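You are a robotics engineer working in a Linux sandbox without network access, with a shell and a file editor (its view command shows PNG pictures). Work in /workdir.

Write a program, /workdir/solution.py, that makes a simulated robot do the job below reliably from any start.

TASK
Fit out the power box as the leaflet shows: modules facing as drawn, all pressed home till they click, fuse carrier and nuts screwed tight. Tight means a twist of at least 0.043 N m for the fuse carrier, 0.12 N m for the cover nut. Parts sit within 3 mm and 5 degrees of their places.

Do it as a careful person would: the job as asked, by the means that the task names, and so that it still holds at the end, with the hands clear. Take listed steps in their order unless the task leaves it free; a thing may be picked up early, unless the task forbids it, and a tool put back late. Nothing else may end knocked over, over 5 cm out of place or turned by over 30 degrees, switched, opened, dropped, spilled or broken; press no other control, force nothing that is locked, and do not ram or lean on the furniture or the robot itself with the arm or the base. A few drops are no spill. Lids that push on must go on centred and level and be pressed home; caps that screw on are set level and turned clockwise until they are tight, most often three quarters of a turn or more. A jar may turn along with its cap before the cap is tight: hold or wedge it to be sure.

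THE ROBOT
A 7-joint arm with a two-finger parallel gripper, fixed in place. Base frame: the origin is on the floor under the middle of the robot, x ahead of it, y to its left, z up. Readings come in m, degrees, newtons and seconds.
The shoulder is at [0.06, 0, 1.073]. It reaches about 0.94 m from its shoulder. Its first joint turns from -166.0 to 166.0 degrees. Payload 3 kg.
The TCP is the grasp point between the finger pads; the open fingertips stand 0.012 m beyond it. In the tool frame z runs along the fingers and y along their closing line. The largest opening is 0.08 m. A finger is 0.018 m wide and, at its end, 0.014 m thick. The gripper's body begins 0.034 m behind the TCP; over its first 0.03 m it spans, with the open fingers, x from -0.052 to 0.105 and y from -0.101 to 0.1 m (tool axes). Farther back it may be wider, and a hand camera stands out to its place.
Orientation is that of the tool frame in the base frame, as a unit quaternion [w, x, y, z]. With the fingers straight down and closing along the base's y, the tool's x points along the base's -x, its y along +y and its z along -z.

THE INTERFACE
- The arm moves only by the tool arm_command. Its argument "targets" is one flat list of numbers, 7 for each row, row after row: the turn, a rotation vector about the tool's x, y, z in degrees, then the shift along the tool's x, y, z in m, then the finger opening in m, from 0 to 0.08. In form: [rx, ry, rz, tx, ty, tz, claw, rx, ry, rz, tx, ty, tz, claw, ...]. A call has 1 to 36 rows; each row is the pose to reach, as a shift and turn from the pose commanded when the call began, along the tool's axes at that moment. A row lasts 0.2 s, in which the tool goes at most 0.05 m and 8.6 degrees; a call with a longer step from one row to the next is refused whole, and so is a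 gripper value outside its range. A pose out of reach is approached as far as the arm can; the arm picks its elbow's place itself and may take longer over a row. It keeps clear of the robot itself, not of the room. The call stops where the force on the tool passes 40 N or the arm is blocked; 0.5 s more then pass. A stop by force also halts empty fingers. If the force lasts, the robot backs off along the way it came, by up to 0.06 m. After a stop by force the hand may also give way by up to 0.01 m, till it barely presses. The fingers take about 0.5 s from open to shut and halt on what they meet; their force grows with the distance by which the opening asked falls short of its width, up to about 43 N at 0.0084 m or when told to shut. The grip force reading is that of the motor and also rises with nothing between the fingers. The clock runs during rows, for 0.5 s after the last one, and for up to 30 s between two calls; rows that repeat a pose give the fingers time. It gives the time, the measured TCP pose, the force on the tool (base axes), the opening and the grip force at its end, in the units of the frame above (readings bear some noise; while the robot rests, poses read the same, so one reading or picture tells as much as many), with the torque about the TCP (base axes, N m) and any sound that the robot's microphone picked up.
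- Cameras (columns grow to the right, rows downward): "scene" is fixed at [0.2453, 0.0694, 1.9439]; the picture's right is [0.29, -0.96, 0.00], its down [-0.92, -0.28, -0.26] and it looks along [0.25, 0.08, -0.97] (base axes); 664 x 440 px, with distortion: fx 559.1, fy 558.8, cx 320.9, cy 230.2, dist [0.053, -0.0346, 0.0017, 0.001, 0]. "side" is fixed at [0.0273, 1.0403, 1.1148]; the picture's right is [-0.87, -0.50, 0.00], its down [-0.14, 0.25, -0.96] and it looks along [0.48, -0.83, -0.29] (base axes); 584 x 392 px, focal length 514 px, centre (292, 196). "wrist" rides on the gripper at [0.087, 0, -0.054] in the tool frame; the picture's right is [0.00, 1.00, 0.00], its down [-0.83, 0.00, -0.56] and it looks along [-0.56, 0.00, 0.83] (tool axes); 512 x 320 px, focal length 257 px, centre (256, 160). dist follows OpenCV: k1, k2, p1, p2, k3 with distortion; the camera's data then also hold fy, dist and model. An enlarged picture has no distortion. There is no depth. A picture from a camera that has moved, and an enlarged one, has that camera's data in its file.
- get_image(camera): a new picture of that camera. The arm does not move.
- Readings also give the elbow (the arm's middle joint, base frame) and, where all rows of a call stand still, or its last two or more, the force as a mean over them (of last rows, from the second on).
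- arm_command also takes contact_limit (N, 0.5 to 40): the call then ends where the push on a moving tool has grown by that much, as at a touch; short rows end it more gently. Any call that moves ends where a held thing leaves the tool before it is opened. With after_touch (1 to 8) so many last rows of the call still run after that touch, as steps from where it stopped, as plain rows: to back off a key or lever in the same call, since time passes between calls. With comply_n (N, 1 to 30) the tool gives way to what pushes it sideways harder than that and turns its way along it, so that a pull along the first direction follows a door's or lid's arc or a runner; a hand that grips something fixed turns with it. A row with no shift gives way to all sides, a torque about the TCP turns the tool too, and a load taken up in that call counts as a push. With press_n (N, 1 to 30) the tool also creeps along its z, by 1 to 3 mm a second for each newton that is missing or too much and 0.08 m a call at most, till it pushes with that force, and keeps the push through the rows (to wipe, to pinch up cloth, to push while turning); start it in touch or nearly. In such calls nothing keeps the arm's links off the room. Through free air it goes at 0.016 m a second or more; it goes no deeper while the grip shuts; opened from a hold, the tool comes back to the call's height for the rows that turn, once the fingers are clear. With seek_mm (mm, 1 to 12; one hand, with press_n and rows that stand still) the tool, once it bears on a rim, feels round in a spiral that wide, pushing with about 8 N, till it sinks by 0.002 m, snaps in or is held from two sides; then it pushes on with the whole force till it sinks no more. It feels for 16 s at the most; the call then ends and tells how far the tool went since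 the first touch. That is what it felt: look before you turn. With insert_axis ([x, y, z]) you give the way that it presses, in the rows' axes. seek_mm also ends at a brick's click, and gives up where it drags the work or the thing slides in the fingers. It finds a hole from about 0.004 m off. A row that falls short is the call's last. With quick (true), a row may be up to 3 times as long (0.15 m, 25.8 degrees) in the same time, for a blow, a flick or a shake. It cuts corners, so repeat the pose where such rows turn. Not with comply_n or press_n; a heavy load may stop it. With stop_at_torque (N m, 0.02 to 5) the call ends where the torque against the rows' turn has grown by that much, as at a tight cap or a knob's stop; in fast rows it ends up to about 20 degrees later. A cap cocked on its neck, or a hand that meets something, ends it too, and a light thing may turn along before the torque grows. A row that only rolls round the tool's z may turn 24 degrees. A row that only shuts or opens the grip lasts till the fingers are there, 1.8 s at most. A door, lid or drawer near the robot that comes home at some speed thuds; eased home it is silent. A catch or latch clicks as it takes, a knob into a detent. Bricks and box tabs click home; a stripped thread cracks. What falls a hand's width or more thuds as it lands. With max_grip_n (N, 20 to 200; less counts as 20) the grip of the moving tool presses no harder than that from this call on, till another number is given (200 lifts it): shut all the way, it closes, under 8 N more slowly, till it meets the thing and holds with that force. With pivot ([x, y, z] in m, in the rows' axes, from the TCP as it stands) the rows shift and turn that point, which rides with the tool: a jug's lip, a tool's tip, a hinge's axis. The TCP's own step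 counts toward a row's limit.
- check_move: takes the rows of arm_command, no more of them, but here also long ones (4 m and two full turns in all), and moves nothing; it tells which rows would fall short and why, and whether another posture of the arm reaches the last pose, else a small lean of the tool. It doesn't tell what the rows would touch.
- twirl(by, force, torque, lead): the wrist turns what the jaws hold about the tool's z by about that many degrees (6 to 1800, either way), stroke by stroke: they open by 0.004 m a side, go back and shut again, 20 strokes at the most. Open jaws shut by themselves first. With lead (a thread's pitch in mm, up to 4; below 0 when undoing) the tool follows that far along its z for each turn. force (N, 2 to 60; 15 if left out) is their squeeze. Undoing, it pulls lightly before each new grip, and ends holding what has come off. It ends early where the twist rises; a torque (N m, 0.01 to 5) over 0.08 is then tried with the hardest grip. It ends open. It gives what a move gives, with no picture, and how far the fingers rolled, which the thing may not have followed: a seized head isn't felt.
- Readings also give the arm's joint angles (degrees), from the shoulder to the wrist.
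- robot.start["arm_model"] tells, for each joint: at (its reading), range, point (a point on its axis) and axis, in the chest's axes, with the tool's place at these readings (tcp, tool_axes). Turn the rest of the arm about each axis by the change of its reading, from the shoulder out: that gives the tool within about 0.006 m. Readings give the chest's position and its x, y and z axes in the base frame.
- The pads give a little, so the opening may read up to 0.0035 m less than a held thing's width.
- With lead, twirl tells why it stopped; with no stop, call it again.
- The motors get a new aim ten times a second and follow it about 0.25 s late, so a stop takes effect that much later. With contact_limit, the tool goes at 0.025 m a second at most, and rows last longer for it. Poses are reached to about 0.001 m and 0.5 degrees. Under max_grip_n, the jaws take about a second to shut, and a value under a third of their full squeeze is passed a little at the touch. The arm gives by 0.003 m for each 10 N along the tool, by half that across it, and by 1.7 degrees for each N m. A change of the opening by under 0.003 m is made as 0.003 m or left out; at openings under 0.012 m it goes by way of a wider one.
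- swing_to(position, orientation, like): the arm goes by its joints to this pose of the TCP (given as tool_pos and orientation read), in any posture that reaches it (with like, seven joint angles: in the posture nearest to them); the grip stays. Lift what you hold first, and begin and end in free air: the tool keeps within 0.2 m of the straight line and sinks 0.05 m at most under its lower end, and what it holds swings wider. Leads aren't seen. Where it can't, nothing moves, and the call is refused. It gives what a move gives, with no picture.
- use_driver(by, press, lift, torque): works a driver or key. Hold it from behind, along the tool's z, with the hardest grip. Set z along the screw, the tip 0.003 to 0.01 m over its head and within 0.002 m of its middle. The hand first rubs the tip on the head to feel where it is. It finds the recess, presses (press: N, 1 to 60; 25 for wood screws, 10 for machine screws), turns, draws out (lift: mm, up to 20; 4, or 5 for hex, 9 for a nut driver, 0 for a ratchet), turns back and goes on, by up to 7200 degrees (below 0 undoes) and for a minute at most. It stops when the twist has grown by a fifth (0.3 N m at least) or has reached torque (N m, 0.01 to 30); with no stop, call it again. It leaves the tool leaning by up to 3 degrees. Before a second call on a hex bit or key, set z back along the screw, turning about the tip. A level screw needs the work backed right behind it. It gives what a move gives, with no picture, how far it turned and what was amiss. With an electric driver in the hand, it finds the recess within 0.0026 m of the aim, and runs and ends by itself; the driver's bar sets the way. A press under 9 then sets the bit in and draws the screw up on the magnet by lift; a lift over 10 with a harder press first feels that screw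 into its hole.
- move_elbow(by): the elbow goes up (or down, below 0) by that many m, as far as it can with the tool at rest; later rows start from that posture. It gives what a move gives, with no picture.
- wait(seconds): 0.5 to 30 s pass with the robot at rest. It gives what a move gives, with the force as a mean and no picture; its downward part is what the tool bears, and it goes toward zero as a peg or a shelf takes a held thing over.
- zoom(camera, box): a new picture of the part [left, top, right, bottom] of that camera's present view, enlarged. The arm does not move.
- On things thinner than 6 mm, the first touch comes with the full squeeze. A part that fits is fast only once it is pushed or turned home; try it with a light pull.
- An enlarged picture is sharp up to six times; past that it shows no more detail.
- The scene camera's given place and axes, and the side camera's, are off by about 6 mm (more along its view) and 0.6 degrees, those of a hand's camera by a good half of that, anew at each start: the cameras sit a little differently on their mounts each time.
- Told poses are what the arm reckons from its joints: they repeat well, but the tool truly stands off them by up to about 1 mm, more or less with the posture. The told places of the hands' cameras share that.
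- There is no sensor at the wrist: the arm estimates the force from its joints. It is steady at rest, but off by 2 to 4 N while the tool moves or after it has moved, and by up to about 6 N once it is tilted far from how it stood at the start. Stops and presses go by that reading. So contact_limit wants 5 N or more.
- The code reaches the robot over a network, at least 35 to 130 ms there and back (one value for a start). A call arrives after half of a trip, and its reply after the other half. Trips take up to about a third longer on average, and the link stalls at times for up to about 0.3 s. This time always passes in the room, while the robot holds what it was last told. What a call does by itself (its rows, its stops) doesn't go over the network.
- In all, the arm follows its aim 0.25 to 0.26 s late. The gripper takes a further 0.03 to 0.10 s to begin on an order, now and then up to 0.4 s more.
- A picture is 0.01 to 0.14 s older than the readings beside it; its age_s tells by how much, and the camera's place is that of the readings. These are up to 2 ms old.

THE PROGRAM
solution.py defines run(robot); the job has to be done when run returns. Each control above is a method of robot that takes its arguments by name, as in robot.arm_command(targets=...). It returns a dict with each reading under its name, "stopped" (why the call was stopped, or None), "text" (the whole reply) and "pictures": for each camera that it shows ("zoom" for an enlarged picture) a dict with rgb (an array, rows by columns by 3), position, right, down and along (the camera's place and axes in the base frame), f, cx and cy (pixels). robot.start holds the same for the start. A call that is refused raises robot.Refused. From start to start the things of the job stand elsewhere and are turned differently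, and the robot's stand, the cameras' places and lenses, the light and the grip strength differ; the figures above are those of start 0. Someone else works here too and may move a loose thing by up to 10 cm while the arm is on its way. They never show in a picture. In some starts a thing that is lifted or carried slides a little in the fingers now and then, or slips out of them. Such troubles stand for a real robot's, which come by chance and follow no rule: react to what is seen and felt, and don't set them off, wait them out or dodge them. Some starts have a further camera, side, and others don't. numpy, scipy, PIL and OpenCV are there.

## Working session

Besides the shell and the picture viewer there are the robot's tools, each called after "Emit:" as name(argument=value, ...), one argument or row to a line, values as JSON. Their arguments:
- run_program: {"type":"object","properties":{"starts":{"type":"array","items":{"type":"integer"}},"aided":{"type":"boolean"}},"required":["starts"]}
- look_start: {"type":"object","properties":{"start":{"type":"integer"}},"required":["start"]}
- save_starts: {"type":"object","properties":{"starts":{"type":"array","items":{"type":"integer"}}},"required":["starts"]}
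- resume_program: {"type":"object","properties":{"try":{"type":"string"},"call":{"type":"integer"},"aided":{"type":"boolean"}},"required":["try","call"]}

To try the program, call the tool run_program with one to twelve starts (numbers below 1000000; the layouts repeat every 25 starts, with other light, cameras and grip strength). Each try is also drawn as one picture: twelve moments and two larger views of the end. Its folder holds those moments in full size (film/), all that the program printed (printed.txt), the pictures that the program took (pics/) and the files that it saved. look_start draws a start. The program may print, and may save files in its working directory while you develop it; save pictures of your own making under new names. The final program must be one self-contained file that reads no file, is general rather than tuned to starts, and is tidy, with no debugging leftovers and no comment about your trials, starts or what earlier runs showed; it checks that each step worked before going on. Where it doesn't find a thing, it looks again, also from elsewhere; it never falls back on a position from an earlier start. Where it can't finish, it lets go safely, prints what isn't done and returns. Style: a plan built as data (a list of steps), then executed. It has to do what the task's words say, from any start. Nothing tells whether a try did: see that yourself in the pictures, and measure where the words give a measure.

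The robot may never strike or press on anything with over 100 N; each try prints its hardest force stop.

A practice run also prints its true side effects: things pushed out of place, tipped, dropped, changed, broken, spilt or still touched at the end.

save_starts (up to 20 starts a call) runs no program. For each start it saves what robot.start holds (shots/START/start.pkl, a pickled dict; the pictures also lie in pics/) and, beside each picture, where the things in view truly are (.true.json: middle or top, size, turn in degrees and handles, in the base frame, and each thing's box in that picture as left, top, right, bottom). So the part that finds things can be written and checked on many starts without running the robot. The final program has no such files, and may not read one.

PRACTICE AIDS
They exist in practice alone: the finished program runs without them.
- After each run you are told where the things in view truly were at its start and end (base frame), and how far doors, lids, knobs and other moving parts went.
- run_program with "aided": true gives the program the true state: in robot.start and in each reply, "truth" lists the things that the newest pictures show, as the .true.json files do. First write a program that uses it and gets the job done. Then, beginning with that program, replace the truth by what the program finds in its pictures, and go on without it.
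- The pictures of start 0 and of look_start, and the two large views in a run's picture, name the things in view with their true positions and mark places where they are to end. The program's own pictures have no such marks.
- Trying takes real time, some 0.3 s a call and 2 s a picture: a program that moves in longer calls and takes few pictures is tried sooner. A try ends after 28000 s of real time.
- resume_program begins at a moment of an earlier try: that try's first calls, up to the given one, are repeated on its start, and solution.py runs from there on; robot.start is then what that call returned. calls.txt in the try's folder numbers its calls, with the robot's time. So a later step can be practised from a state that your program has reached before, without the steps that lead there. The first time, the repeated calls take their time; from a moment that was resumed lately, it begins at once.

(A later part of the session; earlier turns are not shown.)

```bash
cd /workdir && cat parts/a_geometry.py parts/b_arm.py parts/f_hand.py parts/g_bench.py
```

```text
"""Fits out the power box: finds the parts with the wrist camera, stands them up and mounts them in the leaflet's order.

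Poses are 4 x 4 matrices in the base frame. Lengths are in m, those of shapes in mm, angles in degrees.
"""
from copy import copy
from dataclasses import dataclass
from itertools import product

import cv2
import numpy as np
from numpy.linalg import inv, norm
from scipy.optimize import least_squares
from scipy.spatial.transform import Rotation


class Trouble(Exception):
    """A try at a step went wrong; the step may be tried again."""


class Refusal(Trouble):
    """The robot refused a call."""


# ---------------------------------------------------------------- geometry

def turn(axis, degrees):
    angle = np.radians(np.asarray(degrees, float))
    i, j = (axis + 1) % 3, (axis + 2) % 3
    pose = np.zeros(angle.shape + (4, 4)) + np.eye(4)
    pose[..., i, i] = pose[..., j, j] = np.cos(angle)
    pose[..., j, i], pose[..., i, j] = np.sin(angle), -np.sin(angle)
    return pose


def Rx(degrees):
    return turn(0, degrees)


def Ry(degrees):
    return turn(1, degrees)


def Rz(degrees):
    return turn(2, degrees)


def shift(*xyz):
    vector = np.stack(np.broadcast_arrays(*xyz), -1) if len(xyz) == 3 else np.asarray(xyz[0], float)
    pose = np.zeros(vector.shape[:-1] + (4, 4)) + np.eye(4)
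    pose[..., :3, 3] = vector
    return pose


def up(height):
    return shift(0, 0, height)


def apply(pose, points):
    return np.asarray(points) @ pose[:3, :3].T + pose[:3, 3]


def unit(vectors):
    return vectors / (norm(vectors, axis=-1, keepdims=True) + 1e-12)


def motion(six):
    """The pose for a shift and a rotation vector (radians)."""
    pose = shift(six[:3])
    pose[:3, :3] = Rotation.from_rotvec(six[3:]).as_matrix()
    return pose


def change(start, end):
    """The shift and rotation vector that lead from one pose to another, in the axes of the first."""
    step = inv(start) @ end
    return np.r_[step[:3, 3], Rotation.from_matrix(step[:3, :3]).as_rotvec()]


def apart(start, end):
    """The distance and the angle between two poses."""
    six = change(start, end)
    return norm(six[:3]), np.degrees(norm(six[3:]))


def heading(vector):
    return np.degrees(np.arctan2(vector[..., 1], vector[..., 0]))


def block(low, high):
    """A box between two corners (mm), as a matrix that maps the cube from -1 to 1 onto it."""
    low, high = np.array(low) / 1000, np.array(high) / 1000
    return shift((low + high) / 2) @ np.diag([*abs(high - low) / 2, 1])


def gaps(first, second):
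    """How far each of some blocks is at least from each of some others (below 0 where they overlap)."""
    a, b = np.broadcast_arrays(first[:, None], second[None])
    edges = np.concatenate([a[..., :3, :3], b[..., :3, :3]], -1).swapaxes(-1, -2)
    faces = unit(edges)
    crossed = np.cross(faces[..., :3, None, :], faces[..., None, 3:, :]).reshape(*a.shape[:2], 9, 3)
    axes = np.concatenate([faces, unit(crossed + 1e-9)], -2)
    apart = abs(axes @ (a - b)[..., :3, 3:])[..., 0]
    return (apart - abs(axes @ edges.swapaxes(-1, -2)).sum(-1)).max(-1)


DOWN = Ry(180)


# ---------------------------------------------------------------- the arm

SHOULDER = np.array([0.06, 0.0, 1.073])
LINKS = [shift(a, 0, 0) @ Rx(twist) @ shift(0, 0, d) for a, d, twist in
         [(0, 0, 0), (0, 0, -90), (0, .316, 90), (.0825, 0, 90), (-.0825, .384, -90), (0, 0, 90), (.088, 0, 90)]]
FLANGE = shift(0, 0, .207) @ Rz(135)
SIGN, ZERO = np.array([1, 1, 1, -1, 1, -1, 1]), np.array([0, 0, 0, 0, 0, 180, 45])
LIMITS = np.array([[-164, 164], [-99, 99], [-164, 164], [6, 174], [-164, 164], [-33, 179], [-209, 119]])
REAR = -0.045       # the robot doesn't let its elbow go everywhere behind this x
CAMERA = shift(.087, 0, -.054) @ Ry(-34.2) @ Rz(90)


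def link_frames(joints):
    """The poses of the seven links and of the tool."""
    frames, pose = [], shift(SHOULDER)
    for link, spin in zip(LINKS, Rz(joints * SIGN + ZERO)):
        pose = pose @ link @ spin
        frames.append(pose)
    return np.array(frames + [pose @ FLANGE])


def postures(pose, last):
    """The sets of joint angles that give this tool pose with the last joint at one of some angles."""
    q7 = last + ZERO[6]
    wrist = pose @ inv(FLANGE) @ Rz(-q7) @ inv(LINKS[6])
    reach = np.einsum("nij,ni->nj", wrist[:, :3, :3], wrist[:, :3, 3] - SHOULDER)
    upper, fore = np.hypot(.316, .0825), np.hypot(.384, .0825)
    bend = ((reach ** 2).sum(1) - upper ** 2 - fore ** 2) / (2 * upper * fore)
    q4 = -np.arctan2(.0825, .316) - np.arctan2(.0825, .384) - np.arccos(np.clip(bend, -1, 1))
    across = .0825 * np.cos(q4) + .316 * np.sin(q4) - .0825
    along = .316 * np.cos(q4) - .0825 * np.sin(q4) + .384
    i = np.tile(np.flatnonzero((abs(bend) < 1) & (abs(reach[:, 2]) < abs(across))), 2)
    q5 = np.arcsin(reach[i, 2] / across[i])
    q5[len(i) // 2:] = np.pi - q5[len(i) // 2:]
    q6 = np.arctan2(along[i], across[i] * np.cos(q5)) - np.arctan2(reach[i, 1], reach[i, 0])
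    q4, q5, q6 = np.degrees([q4[i], q5, q6])
    arm = wrist[i] @ Rz(-q6) @ Rx(-90) @ Rz(-q5) @ Rx(90) @ Rz(-q4) @ Rx(-90)
    q1, q2, q3 = heading(arm[:, :, 2]), np.degrees(np.arccos(np.clip(arm[:, 2, 2], -1, 1))), heading(arm[:, 2, :2] * [-1, 1])
    angles = np.vstack([np.c_[q1, q2, q3, q4, q5, q6, q7[i]], np.c_[q1 + 180, -q2, q3 + 180, q4, q5, q6, q7[i]]])
    middle = LIMITS.mean(1)
    joints = ((angles - ZERO) * SIGN - middle + 180) % 360 - 180 + middle
    elbow_ahead = np.tile(SHOULDER[0] + arm[:, 0, :3] @ [.0825, 0, .316], 2) > REAR + 0.015
    return joints[elbow_ahead & ((joints > LIMITS[:, 0] + 4) & (joints < LIMITS[:, 1] - 4)).all(1)]


def strain(joints):
    """How awkward a posture is: joints near their limits, the elbow or the wrist turned aside."""
    share = (joints - LIMITS.mean(1)) / (np.ptp(LIMITS, axis=1) / 2)
    return (share ** 8).sum(-1) + 2 * share[..., 2] ** 2 + share[..., 4] ** 2


def posture(pose, like=None):
    """The easiest posture for a tool pose, or the one nearest to another; None if it is out of reach."""
    options = postures(pose, np.arange(-205, 116, 1.5))
    if len(options) and abs(options[:, 1]).min() < 3:       # the first and third joints are nearly in line and change fast
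        options = np.vstack([options, postures(pose, options[abs(options[:, 1]).argmin(), 6] + np.arange(-3, 3, 0.03))])
    if len(options):
        return options[np.argmin(strain(options) if like is None else norm(options - like, axis=1))]



# ---------------------------------------------------------------- moving

ROBOT_BLOCKS = [    # which of link_frames carries it, a block, and how far the robot stands out round that
    (3, block((-85, -2, -2), (2, 71, 58)), .062), (4, block((-2, -2, -215), (2, 78, 1)), .06), (5, block((0, -8, 0), (88, 38, 10)), .05),
    (7, block((-46, -88, -158), (46, 88, -102)), .002), (7, block((-20, -101, -125), (20, 101, -34)), .004),
    (7, block((-52, -18, -82), (-25, 18, -44)), .003), (7, block((25, -6, -98), (81, 6, -69)), .002),
    (7, CAMERA @ block((-15, -7, -24), (15, 20, 4)), .002),
]
ROOM_BLOCKS = np.array([    # from the box: the table, the wall, and whatever stands on the benches to both sides
    block((-1500, -255, -100), (1500, 445, -45)), block((-1500, 445, -100), (1500, 500, 1500)),
    block((660, -255, -100), (1500, 445, 75)), block((-1500, -255, -100), (-660, 445, 75)),
])


def arm_gap(joints, obstacles):
    """How near the robot, without its fingers, comes to some blocks in a posture."""
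    frames = link_frames(joints)
    blocks = np.array([frames[index] @ shape for index, shape, _ in ROBOT_BLOCKS])
    return (gaps(blocks, obstacles).min(1) - [padding for _, _, padding in ROBOT_BLOCKS]).min()


def blocks_of(things):
    return np.concatenate([thing.blocks for thing in things])


class Arm:
    """The robot's controls, in terms of poses."""

    def __init__(self, robot):
        self.robot, self.reading = robot, robot.start
        self.opening, self.heard = robot.start["width"], ""
        self.idle = self.force      # the force that was last read in free air

    @property
    def pose(self):
        pose = shift(self.reading["tool_pos"])
        pose[:3, :3] = Rotation.from_quat(np.roll(self.reading["orientation"], -1)).as_matrix()
        return pose

    @property
    def joints(self):
        return np.array(self.reading["joint angles"])

    @property
    def width(self):
        return self.reading["width"]

    @property
    def force(self):
        return np.array(self.reading["wrist_force"])

    @property
    def clicked(self):
        """Whether a catch was heard to take, and not to let go again."""
        return self.heard.rfind("snap") > self.heard.rfind("pop")

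    def call(self, control, **arguments):
        try:
            self.reading = getattr(self.robot, control)(**arguments)
        except self.robot.Refused as refusal:
            raise Refusal(f"{control} was refused: {refusal}") from refusal
        self.heard += str(self.reading.get("heard") or "")
        return self.reading["stopped"]

    def move(self, pose, step=0.03, rest=0, **options):
        """Goes straight to a pose, in rows of some length, and rests for some more; tells why it was stopped, if so."""
        six = change(self.pose, pose)
        count = int(np.clip(np.ceil(max(norm(six[:3]) / step, np.degrees(norm(six[3:])) / 6)), 1, 36 - rest))
        shares = [*np.arange(1, count + 1) / count, *[1] * rest]
        rows = [[*np.degrees(six[3:]) * share, *six[:3] * share, self.opening] for share in shares]
        return self.call("arm_command", targets=np.ravel(rows).tolist(), **options)

    def glide(self, pose, **options):
        """A move that is to meet nothing."""
        if stopped := self.move(pose, **options):
            raise Trouble(f"the hand was stopped: {stopped}")

    def touch(self, pose, step=0.002):
        """Goes from free air towards a pose until it meets something."""
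        self.idle = self.force
        self.move(pose, step, contact_limit=7)

    def ease(self):
        """Takes most of the downward push off the tool; the force reading is too rough to take all of it off."""
        for _ in range(3):
            push = (self.force - self.idle)[2]
            if push < 10:
                break
            self.move(up(2.3e-4 * (push - 6)) @ self.pose, rest=1)

    def twirl(self, by, torque, lead):
        """Turns what is between the jaws, and leaves them open; tells whether it took the torque."""
        stopped = self.call("twirl", by=by, force=40, torque=torque, lead=lead)
        self.opening = self.width
        if stopped and "twist" not in stopped:
            raise Trouble(f"the turning was stopped: {stopped}")
        return bool(stopped)

    def grip(self, opening):
        self.opening = float(np.clip(opening, 0, 0.08))
        self.move(self.pose)

    def swing(self, joints):
        """Goes by the joints, in halves where the tool would leave the straight line by much or the robot asks for it."""
        halfway, turning = (self.joints + joints) / 2, abs(joints - self.joints).max()
        start, middle, end = self.pose, link_frames(halfway)[-1], link_frames(joints)[-1]
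        if norm((middle - (start + end) / 2)[:3, 3]) < 0.12 and middle[2, 3] > min(start[2, 3], end[2, 3]) - 0.025 and turning < 150:
            try:
                stopped = self.call("swing_to", position=end[:3, 3].tolist(), like=joints.tolist(),
                                    orientation=np.roll(Rotation.from_matrix(end[:3, :3]).as_quat(), 1).tolist())
            except Refusal:
                if turning < 15:
                    raise
            else:
                if stopped:
                    raise Trouble(f"the hand was stopped: {stopped}")
                return
        self.swing(halfway)
        self.swing(joints)

    def picture(self, middle=None, half=160):
        """The wrist camera's picture, or the part of it that reaches half so many pixels up and down from a middle."""
        if middle is None:
            return self.robot.get_image(camera="wrist")["pictures"]["wrist"]
        half = np.clip(half, 27, 160) * np.array([1.6, 1])
        middle = np.clip(middle, half, [512, 320] - half)
        return self.robot.zoom(camera="wrist", box=np.r_[middle - half, middle + half].tolist())["pictures"]["zoom"]


# ---------------------------------------------------------------- the bench and what is on it

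SIDES = ((0, -10), (-70, 35), (90, -5), (90, 45), (-60, 0), (0, 30), (50, 20))      # yaws and pitches to look at a place from


def twins(kind):
    """The kinds that look the same as this one unless they stand upright."""
    return ("fuse", "blank") if kind in ("fuse", "blank") else (kind,)


def aim(point, yaw, pitch, distance):
    """The tool pose from which the wrist camera sees a point just over its picture's middle."""
    return shift(point) @ Rz(yaw) @ DOWN @ Ry(pitch) @ shift(-apply(CAMERA, unit(np.array([0, -.175, 1])) * distance))


def ways_out(pose, joints):
    """No posture, or one that is higher up than a pose, nearer to the middle of the arm's reach or off to one side."""
    outward = (pose[:3, 3] - SHOULDER) * [1, 1, 0]
    ahead, lack = Rz(heading(outward)), 0.5 - norm(outward)
    poses = [shift(apply(ahead, [np.clip(lack, -inward, inward), aside, lift])) @ pose for lift, inward, aside in
             ((.05, .05, 0), (0, .08, 0), (.12, .12, 0), (.12, 0, 0), (.2, .2, 0), (.32, .32, 0), (.08, .1, .07), (.08, .1, -.07))]
    return [[]] + [[way] for pose in poses if (way := posture(pose, joints)) is not None]


class Bench:
    """Knows where things are, looks for them, and moves the hand among them."""

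    def __init__(self, arm, kinds):
        self.arm, self.wanted = arm, list(kinds)
        self.mount, self.tint = np.eye(4), np.zeros(3)
        self.box, self.things = None, []
        self.held = None        # a Thing whose pose is in the tool frame
        self.goal = np.eye(4)   # where the hand set out for last
        self.shunned = []       # such goals after which the present step went wrong
        self.surveys = 0        # how many this step has needed
        self.level = np.eye(4)  # axes, in the tool frame, that were level when it was picked up

    @property
    def table(self):
        return self.box[2, 3] - BOX_HEIGHT

    def others(self, thing=None):
        return [other for other in self.things if other is not thing]

    def alike(self, kind):
        return [thing for thing in self.things if thing.kind in twins(kind) and not thing.mounted]

    def needed(self, kind):
        return sum(map(self.wanted.count, twins(kind)))

    def lacking(self):
        """The kinds of small parts of which fewer are known for sure than the job still needs."""
        return {kind for kind in self.wanted if kind != "cover"
                and sum(thing.likelihood > 1.8 * FINDABLE[kind] for thing in self.alike(kind)) < self.needed(kind)}

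    def screens(self, thing=None):
        return self.others(thing) + fingers(self.arm.pose, self.arm.width)

    def obstacles(self, thing=None):
        return np.concatenate([self.box @ ROOM_BLOCKS, blocks_of(self.others(thing))])

    def view(self, point=None, radius=0.0):
        """The wrist camera's view, enlarged to some radius round a point if one is given."""
        if point is None:
            return balance(View(self.arm.picture(), self.mount), self.tint)
        local = apply(inv(self.arm.pose @ CAMERA @ self.mount), point)
        picture = self.arm.picture(local[:2] / local[2] * 257 + [256, 160], radius / local[2] * 257)
        return balance(View(picture, self.mount), self.tint)

    def is_free(self, route, growth):
        """Whether robot and load keep clear on a way through some postures; from its ends the room asked grows by degrees."""
        obstacles = self.obstacles()
        carried = blocks_of(fingers(np.eye(4), self.arm.width) + [self.held] * bool(self.held))
        way = np.vstack([np.linspace(a, b, int(abs(b - a).max() / 3) + 2) for a, b in zip(route, route[1:])])

        def room(joints):
            frames = link_frames(joints)
            return min(arm_gap(joints, obstacles), gaps(frames[-1] @ carried, obstacles).min(), frames[3, 0, 3] - REAR + 0.02)

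        needed = np.min([room(way[end]) - 0.003 + growth * abs(way - way[end]).max(1) for end in (0, -1)], 0)
        return all(room(joints) > min(least, 0.02) for joints, least in zip(way, needed))

    def travel(self, pose, like=None):
        """Swings the tool to a pose in free air, as low as is safe."""
        self.goal, start, end = pose, self.arm.joints, posture(pose, like)
        if end is None:
            raise Trouble("a pose is out of reach")
        routes = [[start, *first, *last, end] for first in ways_out(self.arm.pose, start) for last in ways_out(pose, end)]
        routes.sort(key=lambda route: norm(np.diff(route, axis=0), axis=1).sum())
        route = next((route for growth in (0.001, 0.0003) for route in routes if self.is_free(route, growth)), None)
        if route is None:
            raise Trouble("there is no free way to a pose")
        for joints in route[1:]:
            self.arm.swing(joints)

    def can_travel(self, pose):
        try:
            self.travel(pose)
        except Trouble:
            return False
        return True

    def locate_box(self):
        """Looks round for the box, then measures it and the camera's mount from several sides."""
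        facing = heading(self.arm.pose[:3, 3] - SHOULDER)
        for azimuth in sorted((-80, -45, 0, 45, 80), key=lambda a: abs(a - facing) + 200 * (abs(a) > 45)):
            ahead = shift(*SHOULDER[:2], 0) @ Rz(azimuth)
            self.arm.swing(posture(ahead @ shift(.38, 0, 1.2) @ DOWN @ Ry(5)))
            box, likeness = find_box(self.view(), ahead @ shift(.55, 0, .785) @ Rz(-90), 0.4, np.arange(-90, 91, 3))
            if likeness > 0.7:
                break
        else:
            raise Trouble("the box is not to be seen")
        self.box, sightings = box, []
        self.things = [Thing("box", box, mounted=True)]
        self.things += [Thing("leaflet", box @ shift(x, 0.09, -BOX_HEIGHT) @ Rx(60)) for x in (-0.2, 0.2)]     # where it could be
        for yaw, pitch in SIDES:
            if len(sightings) < 4 and self.can_travel(aim(box[:3, 3], heading(box[:3, 3] - SHOULDER) + yaw, pitch, 0.32)):
                view = View(self.arm.picture([256, 115], 115), self.mount)
                seen, _ = find_box(view, self.box, 0.025, np.arange(-4, 5))
                seen, quality = refine(BOX_TOP, seen, view, [.01] * 3 + [.05] * 3, (5, 4, 3, 2, 2))
                if quality > 0.5:
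                    sightings.append((view.told, inv(view.pose) @ seen))
                    self.mount, self.box, error = calibrate(sightings, self.box)
        if len(sightings) < 3 or error > 0.003:
            raise Trouble("the views of the box don't agree")
        self.things[0].pose = self.box

    def lookout(self, x, y):
        """The tool pose for a wide view of the table from over a place (from the box), with its near edge at the top."""
        outward = (apply(self.box, [x, y, 0]) - SHOULDER) * [1, 1, 0]
        eye = SHOULDER * [1, 1, 0] + unit(outward) * np.clip(norm(outward), 0.27, 0.53) + [0, 0, self.table + 0.58]
        lean = np.degrees(np.arctan2(-0.275 - apply(inv(self.box), eye)[1], 0.58)) + 32
        return shift(eye) @ Rz(heading(self.box[:, 1])) @ DOWN @ Ry(34.2 - lean) @ shift(-CAMERA[:3, 3])

    def locate_leaflet(self):
        """Also takes the table's colour, by which all other colours are judged."""
        self.travel(self.lookout(0, -0.16))
        view = self.view()
        self.tint += np.median(sample(view.tints, view.project(apply(self.box, patch([0, 0, -BOX_HEIGHT], .24, .02)))[None])[0], 0)
        self.things[1:] = find_leaflet(self.view(), self.box, self.things[:1] + fingers(self.arm.pose, self.arm.width))

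    def note(self, thing, share=1.0):
        """Takes in a thing that was seen, if it has some share of the likelihood asked for, and drops less likely rivals."""
        on_table = (abs(apply(inv(self.box), thing.middle) - TABLE.mean(0)) < np.ptp(TABLE, axis=0) / 2)[:2].all()
        if thing.likelihood < share * FINDABLE[thing.kind] or not on_table:
            return False
        rivals = [other for other in self.things if not other.mounted and max(other.radius, thing.radius) < 0.05 and overlap(thing, other) > 0.009]
        if any(other.likelihood > thing.likelihood for other in rivals):
            return False
        self.things = [other for other in self.things if other not in rivals] + [thing]
        if len(alike := self.alike(thing.kind)) > max(self.needed(thing.kind), 1):
            self.things.remove(min(alike, key=lambda other: other.likelihood))
        return thing in self.things

    def scan(self, x, least):
        """Finds what lies on the part of the table round some x; least is how odd a spot has to be for a closer look."""
        wide, tried = self.view(), []
        for kind in ("cover", "rack"):
            if kind in (*self.wanted, "rack") and not any(thing.kind == kind for thing in self.things):
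                thing = find_flat(kind, wide, apply(self.box, patch([x, 0, -BOX_HEIGHT], 0.27, 0.006)), self.screens())
                if overlap(thing, self.things[0]) < 0.02 and self.note(thing) and kind == "rack":
                    self.scan_rack(thing)
        while len(tried) < 30:
            pixel, oddness = oddest_spot(wide, self.box, self.screens(), tried)
            if oddness < least:
                break
            tried.append(pixel)
            spot = wide.on_level(pixel, self.table + 0.015)
            if abs(apply(inv(self.box), spot)[0] - x) < 0.42:
                self.note(recognise(self.view(spot, 0.06), spot - [0, 0, 0.015], 0.026, self.wanted, self.screens()))

    def scan_rack(self, rack):
        for x in (-0.09, -0.045, 0.045, 0.09):
            if set(CAPS) & set(self.wanted):
                spot = apply(rack.pose, [x, 0, 0])
                self.note(recognise(self.view(spot, 0.04), spot, 0.012, set(CAPS) & set(self.wanted), self.screens(), 1))

    def two_views(self, point, radius):
        """Views of a place from two clearly different sides, as far as they can be had."""
        views = []
        for yaw, pitch in sorted(SIDES, key=lambda side: abs(side[1] - (24, 24, -10, 10)[self.surveys % 4])):
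            pose = aim(point, heading(point - SHOULDER) + yaw, pitch, 0.32)
            ray = unit(point - (pose @ CAMERA)[:3, 3])
            if len(views) < 2 and all(ray @ unit(point - view.eye) < 0.9 for view in views) and self.can_travel(pose):
                views.append(self.view(point, radius))
        return views

    def scan_tops(self):
        """Looks for what is lacking on the box, the cover and the rack."""
        if self.needed("cover") and not self.alike("cover") and self.can_travel(self.lookout(0, -0.16)):
            spots = np.vstack([patch([0, 0, height], 0.2, 0.007) for height in (-0.015, 0.02)])
            self.note(find_flat("cover", self.view(), apply(self.box, spots), self.screens(), lean=24), 2)
        for base in self.things[:1] + self.alike("cover") + self.alike("rack"):
            if self.lacking() and len(views := self.two_views(base.pose[:3, 3], 0.13)) == 2:
                for thing in list(find_on(base, views, self.lacking(), self.things)):
                    thing.likelihood /= 1 + sum(norm(goal[:2, 3] - thing.middle[:2]) < 0.02 for goal in self.shunned)
                    self.note(thing, 0.5 if thing.kind in ("blank", "fuse", "knob", *SQUARE) else 1)     # faint on metal

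    def survey(self):
        """Forgets the loose things and finds them anew; while a step lasts, each time from elsewhere and more keenly."""
        aside, least = ((0.0, 0.75), (0.12, 0.5), (-0.12, 0.35))[self.surveys % 3]
        self.surveys += 1
        self.arm.grip(0.08)
        known = [thing for thing in self.things if not thing.mounted]
        for x in (0.36, 0, -0.36):
            if self.can_travel(self.lookout(x + aside, abs(aside) - 0.16)):
                self.things = [thing for thing in self.things if thing not in known]
                self.scan(x + aside, least)
        self.scan_tops()

    def look_round(self):
        self.locate_box()
        self.locate_leaflet()
        self.survey()
        self.surveys = 0

    def loose(self, kind):
        """The part of a kind that lies on the box, or else nearest; looks again, also from elsewhere, if none is known."""
        for look_again in (True, True, True, False):
            if parts := [part for part in self.alike(kind) if part.kind == kind or part.tilt > 20]:
                return min(parts, key=lambda part: (part.middle[2] < self.table + 0.038, part.kind != kind, norm(part.middle - SHOULDER)))
            if look_again:
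                self.survey()
        raise Trouble(f"the {kind} is not to be found")

    def study(self, cap):
        """Sees from straight above how a cap lies, since from aside all ways look alike; only its foot has a hole."""
        poses = sorted((aim(cap.middle, yaw, 24, 0.2) for yaw in range(0, 360, 30)), key=lambda pose: apart(self.arm.pose, pose)[1])
        if not any(map(self.can_travel, poses)):
            raise Trouble(f"the {cap.kind} can't be seen from above")
        view = self.view(cap.middle, 0.045)
        seen = recognise(view, np.r_[cap.middle[:2], cap.floor], 0.02, [cap.kind], self.screens(cap))
        if 25 < seen.tilt < 155:
            mistaken = cap.likelihood == np.inf and seen.pose[:2, 2] @ cap.pose[:2, 2] < -0.5       # it was laid down otherwise
        else:
            mistaken = is_open(seen, view) != (seen.tilt > 90)
        if mistaken:
            seen.pose = seen.pose @ up(CORNERS[cap.kind][:, 2].max()) @ Rx(180)
        return seen

    def observe(self, part):
        """Looks closely at a loose part; gives it as it lies now, or None, forgetting it, if it isn't there."""
        if part.kind in CAPS and not part.studied:
            seen = self.study(part)
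        else:
            view, others = self.view(part.middle, part.radius + 0.022), self.screens(part)
            if part.kind in CAPS:
                seen = relocate(part, view, 0.014, others)
            elif part.kind == "cover":
                seen = refit_cover(part, view, others, self.table)
            else:
                kinds = family_of(part.kind) & set(self.wanted)
                lifts = (0, -.006, .006, .012) if part.floor > self.table + 0.004 else (0,)
                spots = [np.r_[part.middle[:2], part.floor + lift] for lift in lifts]
                seen = max((recognise(view, spot, 0.014, kinds, others) for spot in spots), key=lambda thing: thing.likelihood)
        seen.studied = True
        self.things.remove(part)
        if self.note(seen, 0.3 if part.kind in CAPS else 0.5):
            return seen
        self.shunned.append(self.goal)
        return None
```

```bash
cd /workdir && cat parts/h_handling.py
```

```text
# ---------------------------------------------------------------- taking and setting down

HOVER = 0.09
GRIP_HEIGHTS = {**dict.fromkeys(NARROW + SQUARE, .0135), "carrier": .015, "lens": .0145, "knob": .015, "nut": .018, "cover": .0255}


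@dataclass
class Grasp:
    """A way to take a part: the tool's pose, what the jaws will span at least and at most, and the posture over it."""
    tool: np.ndarray
    least: float
    width: float
    opening: float
    above: np.ndarray
    cost: float


def pitch_of(tool):
    """By how much the tool leans about its closing line; above 0 the camera's side is the high one."""
    return np.degrees(np.arctan2(tool[2, 0], -tool[2, 2]))


def span_along(thing, axis):
    """Where along an axis the gripped piece of a thing begins and ends."""
    pieces = thing.solids[-1:] if thing.kind == "cover" else thing.solids
    ends = [apply(thing.pose, piece.points) @ axis + side * piece.rounding for piece in pieces for side in (-1, 1)]
    return np.concatenate(ends).min(), np.concatenate(ends).max()


def upright_grips(kind):
    """The tool's poses, from a part, in which it is mounted."""
    aside = 0.015 if kind == "cover" else 0     # so that the ends of its windows are in view
    return up(GRIP_HEIGHTS[kind]) @ Rz(np.arange(0, 360, 15 if kind in ROUND else 180)) @ DOWN @ shift(aside, 0, 0)


def shortfall(kind, in_hand):
    """How far over its seat a part that is held so has to stay, for the fingertips to go no lower than is right."""
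    return max(GRIP_HEIGHTS[kind] - 0.013 - min(finger.floor for finger in fingers(inv(in_hand), 0.03)), 0)


def over_floor(tool, floor):
    """A tool pose, raised as far as its fingertips need to clear a floor."""
    return up(max(floor + 0.0025 - fingers(tool, 0)[0].floor, 0)) @ tool


def grip_centre(part):
    return apply(part.pose, [0, 0, {"cover": .021, "carrier": .008}.get(part.kind, .007)])


def grip_lines(part):
    """The nearly level lines along which the jaws can shut on a part: each one's heading, a point on it, and a cost."""
    centre = grip_centre(part)
    lines = [(part.pose[:3, 1], centre, 0)]
    if part.kind != "cover":
        lines += [(part.pose[:3, 0], centre, 0), (part.pose[:3, 2], part.middle, 1)]
    if part.kind in ROUND and not 25 < part.tilt < 155:
        lines += [((part.pose @ Rz(yaw))[:3, 0], centre, 0) for yaw in (30, 60, 120, 150)]
    return [(heading(axis), point, cost) for axis, point, cost in lines if abs(axis[2]) < 0.35]


def leaning_grips(part):
    """Tool poses with the jaws flat on two opposite sides of a part, at various leans, each with a cost."""
    return [(over_floor(shift(point) @ Rz(line + side) @ DOWN @ Ry(pitch) @ up(-0.003), part.floor), cost)
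            for line, point, cost in grip_lines(part) for side in (-90, 90) for pitch in (0, 15, -15, 25, -25, 35, -35, 45, 52, 60)]


def bite(part, tool):
    """What share of a finger's pad lies over the part."""
    local = inv(part.pose) @ tool
    eye = apply(local, [0, 1, 0])
    rays = apply(local, patch([0, 0.003, 0], 0.008, 0.002)[:, [0, 2, 1]]) - eye
    return np.isfinite([solid.distance(eye, rays)[0] for solid in part.solids if not solid.flat]).any(0).mean()


def makeshift_grips(part):
    """As leaning_grips, for a part that is hard to get at: askew, high up on it or off its middle."""
    lines = grip_lines(part)
    centre, top = grip_centre(part) if part.kind == "cover" else part.middle, part.corners[:, 2].max()
    for yaw in np.arange(0, 360, 9) + (lines[0][0] if lines else 0):
        askew = min([abs((yaw - line) % 180 - 90) for line, _, _ in lines], default=0)
        asides = (0,) if askew > 14 else (0, -.03, .03) if part.kind == "cover" else (0, -.009, .009, -.015, .015)
        for aside, pitch, high in product(asides, (0, 15, -15, 30, -30, 42, 52, 60), (0, 1, 2)):
            if askew < 10 or part.kind != "cover":
                tool = shift(centre) @ Rz(yaw) @ shift(aside, 0, 0) @ DOWN @ Ry(pitch) @ up(-0.005)
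                tool = over_floor(tool, max(part.floor, top - (1, 0.015, 0.009)[high]))
                if (share := bite(part, tool)) > 0.12:
                    yield tool, (askew / 25) ** 2 + 0.5 * bool(aside) + 0.3 * high + 0.4 / share


def rests(kind):
    """How a part can be turned to be let go of on the table, those ways first that leave it nearest to upright."""
    if kind in ROUND:       # from a slant, a cap settles on its foot or on its side
        slants = (90, -90, 110, -110) if kind == "carrier" else (0, 20, -20, 32, -32, 90, -90, 110, -110, 125, -125)
        return [Ry(slant) @ Rz(spin) for slant in slants for spin in range(0, 180, 30)]
    return [np.eye(4)] if kind == "cover" else [*Ry([0, 81, -81]), *Rx([75, -75]), *Ry([103, -103]), *Rx([103, -103])]


def can_rest(in_hand, rest):
    """Whether the hand is clear of the table when what it holds so is turned as a rest says."""
    tool = rest @ inv(in_hand)
    return abs(tool[2, 1]) < 0.3 and -40 < pitch_of(tool) < 62


class Handler(Bench):
    """Picks parts up, and turns them over on the table until they can be taken the way that they are mounted."""

    def approach(self, tool, opening, part=None, nearest=0.0005):
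        """The posture over a tool pose from which the hand comes straight down to it, and its cost; None if it can't."""
        joints = posture(tool)
        above = None if joints is None else posture(up(HOVER) @ tool, joints)
        if above is None or abs(above - joints).max() > 45:
            return None
        obstacles = self.obstacles(part)
        hand = min(arm_gap(joints, obstacles), arm_gap(above, obstacles))
        tips = gaps(blocks_of(fingers(tool, opening)), obstacles[1:]).min()
        if hand < nearest or tips < 0.0005:
            return None
        cost = (strain(joints) + strain(above)) / 2 + 0.01 / (hand + 0.005) + 0.004 / (tips + 0.003) + 2 * (1 + tool[2, 2]) ** 2
        return above, cost + sum(distance < 0.02 and angle < 12 for distance, angle in (apart(goal, up(HOVER) @ tool) for goal in self.shunned))

    def grasp(self, part, tool, cost, firm):
        """The Grasp for a tool pose, centred between the part's sides; None if there is no room for it."""
        closing = tool[:3, 1]
        low, high = span_along(part, closing)
        tool, width = shift(closing * ((low + high) / 2 - tool[:3, 3] @ closing)) @ tool, high - low
        for slack, tight in ((0.014, 0), (0.007, 1)):
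            if width + slack <= 0.08 and (way := self.approach(tool, width + slack, part, 0.0005 if firm else -0.003)):
                turning = apart(self.arm.pose, tool)[1]
                cost += way[1] + tight + 0.7 * (turning > 12) + turning / 300
                return Grasp(tool, width - 0.006 if firm else 0.008, width, width + slack, way[0], cost)
        return None

    def grasps(self, part, grips, firm=True):
        return sorted(filter(None, (self.grasp(part, *grip, firm) for grip in grips)), key=lambda grasp: grasp.cost)

    def delivery(self, kind, in_hand, width, place):
        """For a part that is held so: its pose at its place, the posture over it and the cost; None if there is none."""
        turns = range(0, 360, 15) if kind in ROUND else (0,) if kind in FACINGS else (0, 180)
        short = up(shortfall(kind, in_hand) + 0.001)
        pitch = pitch_of(place @ inv(in_hand))
        if pitch < -60:     # the camera would hang too low
            return None
        ways = [(place @ Rz(yaw), self.approach(short @ place @ Rz(yaw) @ inv(in_hand), width + 0.008)) for yaw in turns]
        return min(((pose, way[0], way[1] + max(abs(pitch) - 45, 0) / 25) for pose, way in ways if way),
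                   key=lambda option: option[2], default=None)

    def final_grasp(self, part, place):
        """The best Grasp with which a part can go straight to its place; None if there is none."""
        frame = part.pose if part.kind == "cover" else shift(part.pose[:3, 3]) @ Rz(heading(part.pose[:, 0]))
        tools = frame @ upright_grips(part.kind) if part.tilt < (40 if part.kind == "cover" else 12) else []
        grips = leaning_grips(part) if part.kind == "carrier" and part.tilt < 135 else [(tool, 0) for tool in tools]
        options = []
        for grasp in self.grasps(part, grips):
            if len(options) < 10 and (way := self.delivery(part.kind, inv(grasp.tool) @ part.pose, grasp.width, place)):
                options.append((grasp.cost + way[2], grasp))
        return min(options, key=lambda option: option[0], default=(0, None))[1]

    def open_spots(self, part):
        """Some places on the table, well within reach, with much room round them and not far from the part."""
        spots = apply(self.box, [[x, y, -BOX_HEIGHT] for x in np.arange(-.5, .51, .025) for y in np.arange(-.15, .3, .025)])
        room = gaps(shift(spots) @ block((-1, -1, 1), (1, 1, 60)), blocks_of(self.others(part))).min(1) - part.radius
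        reach = norm((spots - SHOULDER)[:, :2], axis=1)
        way = norm(spots - part.middle, axis=1) + norm(spots - self.box[:3, 3], axis=1)
        cost = 0.04 / np.clip(room, 1e-4, 0.09) + 8 * np.maximum(abs(reach - 0.5) - 0.1, 0) + way
        chosen = []
        for i in np.argsort(cost):
            if room[i] > 0.01 and len(chosen) < 4 and all(norm(spots[i] - spot) > 0.06 for spot in chosen):
                chosen.append(spots[i])
        return chosen

    def outlook(self, part):
        """The cost of standing a part up from where it lies, or of laying it down if it is upside down."""
        if part.tilt < 12:
            return 0
        goals = rests(part.kind) if part.tilt > 155 else [np.eye(4)]
        grips = [grip for grip in leaning_grips(part) if any(can_rest(inv(grip[0]) @ part.pose, goal) for goal in goals)]
        return min([grasp.cost for grasp in self.grasps(part, grips)], default=10)

    def landings(self, part, in_hand, width, rest, like):
        """The ways to set a part that is held so down in a rest, from a posture like this: each one's cost and pose."""
        rest = resting(part.kind, rest)
        for rank, spot in enumerate(self.open_spots(part)):
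            for yaw in heading(spot - SHOULDER) - heading((rest @ inv(in_hand))[:, 1]) + 90 + np.arange(-120, 211, 30):
                pose = shift(spot) @ Rz(yaw) @ rest
                if way := self.approach(pose @ inv(in_hand), width + 0.014, part):
                    yield way[1] + 0.2 * rank + abs(way[0] - like).max() / 150 + self.outlook(Thing(part.kind, pose)), pose

    def regrasp(self, part):
        """A Grasp, and a pose on the open table to set the part down in: as nearly upright as one move can make it."""
        grasps, ways = self.grasps(part, leaning_grips(part)), [*rests(part.kind), part.pose]
        if not grasps:
            grasps, ways = self.grasps(part, makeshift_grips(part), firm=False), [part.pose]
        for rest in ways:
            options = []
            for grasp in grasps:
                if len(options) < 50 and can_rest(inv(grasp.tool) @ part.pose, rest):
                    options += [(grasp.cost + cost, grasp, pose) for cost, pose in
                                self.landings(part, inv(grasp.tool) @ part.pose, grasp.width, rest, grasp.above)]
            if options:
                return min(options, key=lambda option: option[0])[1:]
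        raise Trouble(f"there is no way to take the {part.kind}")

    def pick(self, part, grasp):
        """From over the part: comes down on it, grips it and lifts it."""
        self.arm.opening = grasp.opening
        closing = grasp.tool[:3, 1]
        self.arm.glide(shift(0.04 * unit([0, 0, 1] - closing * closing[2])) @ grasp.tool)
        self.arm.touch(grasp.tool, 0.004)
        if apart(self.arm.pose, grasp.tool)[0] > 0.005:
            raise Trouble(f"the hand met something on its way down to the {part.kind}")
        self.arm.grip(0)
        if not grasp.least < self.arm.width < grasp.width + 0.003:
            raise Trouble(f"the jaws missed the {part.kind}")
        self.things.remove(part)
        self.held = Thing(part.kind, inv(self.arm.pose) @ part.pose)
        self.held.pose[1, 3] = (inv(grasp.tool) @ part.pose)[1, 3]
        self.level = Ry(-pitch_of(grasp.tool))
        self.arm.glide(up(HOVER) @ self.arm.pose, step=0.02)

    def check_hold(self):
        if self.arm.width < 0.007:
            raise Trouble(f"the {self.held.kind} has left the hand")

    def look_in_hand(self, view):
        """Measures how the part sits between the jaws; it may have slid along the pads or turned on them."""
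        tool, held, screens = self.arm.pose, self.held, fingers(self.arm.pose, self.arm.width)
        self.check_hold()
        before, scale = tool @ held.pose, view.scale(apply(tool, held.middle))

        def fitted(guess, rise):
            return refine(held.solids, guess, view, (.002, .001, rise, .015, .08, .015), [2 * scale, 1.2 * scale, 2.5, 2], screens, tool @ self.level)[0]

        def merit(pose):
            distance, angle = apart(before, pose)
            return edge_gain(held.solids, pose, view, screens) - 800 * distance - 0.3 * angle

        turns = shift(-tool[:3, 3]) @ tool @ Ry(np.arange(-24, 25, 4)) @ shift(-held.middle) @ held.pose
        spots = apply(tool, patch([0, 0, 0], 0.01, 0.001)[:, [0, 2, 1]] + held.middle)
        hits = search(held.solids, turns, spots, view, edge_maps(view.image, scale), screens)
        pose = max((fitted(guess, 0.002) for guess in [before, *[pose for _, pose in hits[:3]]]), key=merit)
        if held.kind in ROUND:      # too small to tell its distance by its size, unless it has plainly slid
            unmoved = fitted(before, 1e-5)
            if apart(before, unmoved)[0] < 0.002 and merit(unmoved) > merit(pose) - 12:
                pose = unmoved
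        held.pose = inv(tool) @ pose

    def hand_view(self):
        picture = self.arm.picture() if self.held.kind == "cover" else self.arm.picture([256, 225], 95)
        return balance(View(picture, self.mount), self.tint)

    def let_go(self, slack):
        """Takes the push off, opens the jaws by some slack if they are on something, and draws straight up."""
        self.arm.ease()
        if slack and self.arm.width > 0.003:
            self.arm.grip(self.arm.width + slack)
        self.held = None
        self.arm.glide(up(HOVER) @ self.arm.pose, step=0.02)

    def set_down(self, pose):
        """Sets the held part down in a pose on the table and draws back."""
        self.travel(up(HOVER) @ pose @ inv(self.held.pose))
        self.check_hold()
        tool, part = pose @ inv(self.held.pose), Thing(self.held.kind, pose, np.inf)
        self.arm.glide(up(0.022) @ tool, rest=1)
        self.arm.touch(up(-0.005) @ tool)
        self.let_go(0.014)
        self.things.append(part)
        return part

    def withdraw(self):
        """From wherever a trouble has left the hand: raises it, and puts what it still holds on the open table."""
        if self.held and self.arm.width < 0.007:
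            self.held = None
        if self.box is None:
            return
        if not self.held and self.arm.opening < self.arm.width - 0.003:
            self.arm.ease()
            self.arm.grip(self.arm.width + 0.008)
        stopped = self.arm.move(up(max(self.box[2, 3] + 0.11 - self.arm.pose[2, 3], 0)) @ self.arm.pose, step=0.01)
        if stopped:
            self.let_go(0.008)
        if self.held:
            self.look_in_hand(self.hand_view())
            part = Thing(self.held.kind, self.arm.pose @ self.held.pose)
            for rest in [*rests(part.kind), DOWN @ self.held.pose]:
                if can_rest(self.held.pose, rest) and (ways := list(self.landings(part, self.held.pose, self.arm.width, rest, self.arm.joints))):
                    self.set_down(min(ways, key=lambda way: way[0])[1])
                    return
            raise Trouble(f"there is nowhere to put the {part.kind}")

    def stand_clear(self):
        if self.box is not None:
            self.withdraw()
            self.travel(self.lookout(0, -0.16))

    def fetch(self, kind, place):
        """Ends with a part of this kind in the hand, held so that it can go to its place."""
        part, looks = None, 0       # looks counts the close ones since the part last moved
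        for _ in range(24):
            if part is None or part.kind != kind:
                part, looks = self.loose(kind), 0
            if kind not in CAPS or part.studied:
                grasp, rest = self.final_grasp(part, place), None
                if grasp is None:
                    grasp, rest = self.regrasp(part)
                distance, angle = apart(self.arm.pose, up(HOVER) @ grasp.tool)
                there = distance < 0.025 and angle < 12
                if not there:
                    self.travel(up(HOVER) @ grasp.tool, grasp.above)
                if looks >= (1 if there else 3):
                    self.pick(part, grasp)
                    if rest is None:
                        return
                    part, looks = self.set_down(rest), 0
            seen = self.observe(part)
            part, looks = seen, looks + 1 if seen and norm(seen.middle - part.middle) < 0.006 else 0
            if part and part.tilt > 20 and {kind, part.kind} == {"fuse", "blank"}:
                part.kind = kind
        raise Trouble(f"the {kind} could not be brought into the hand")
```

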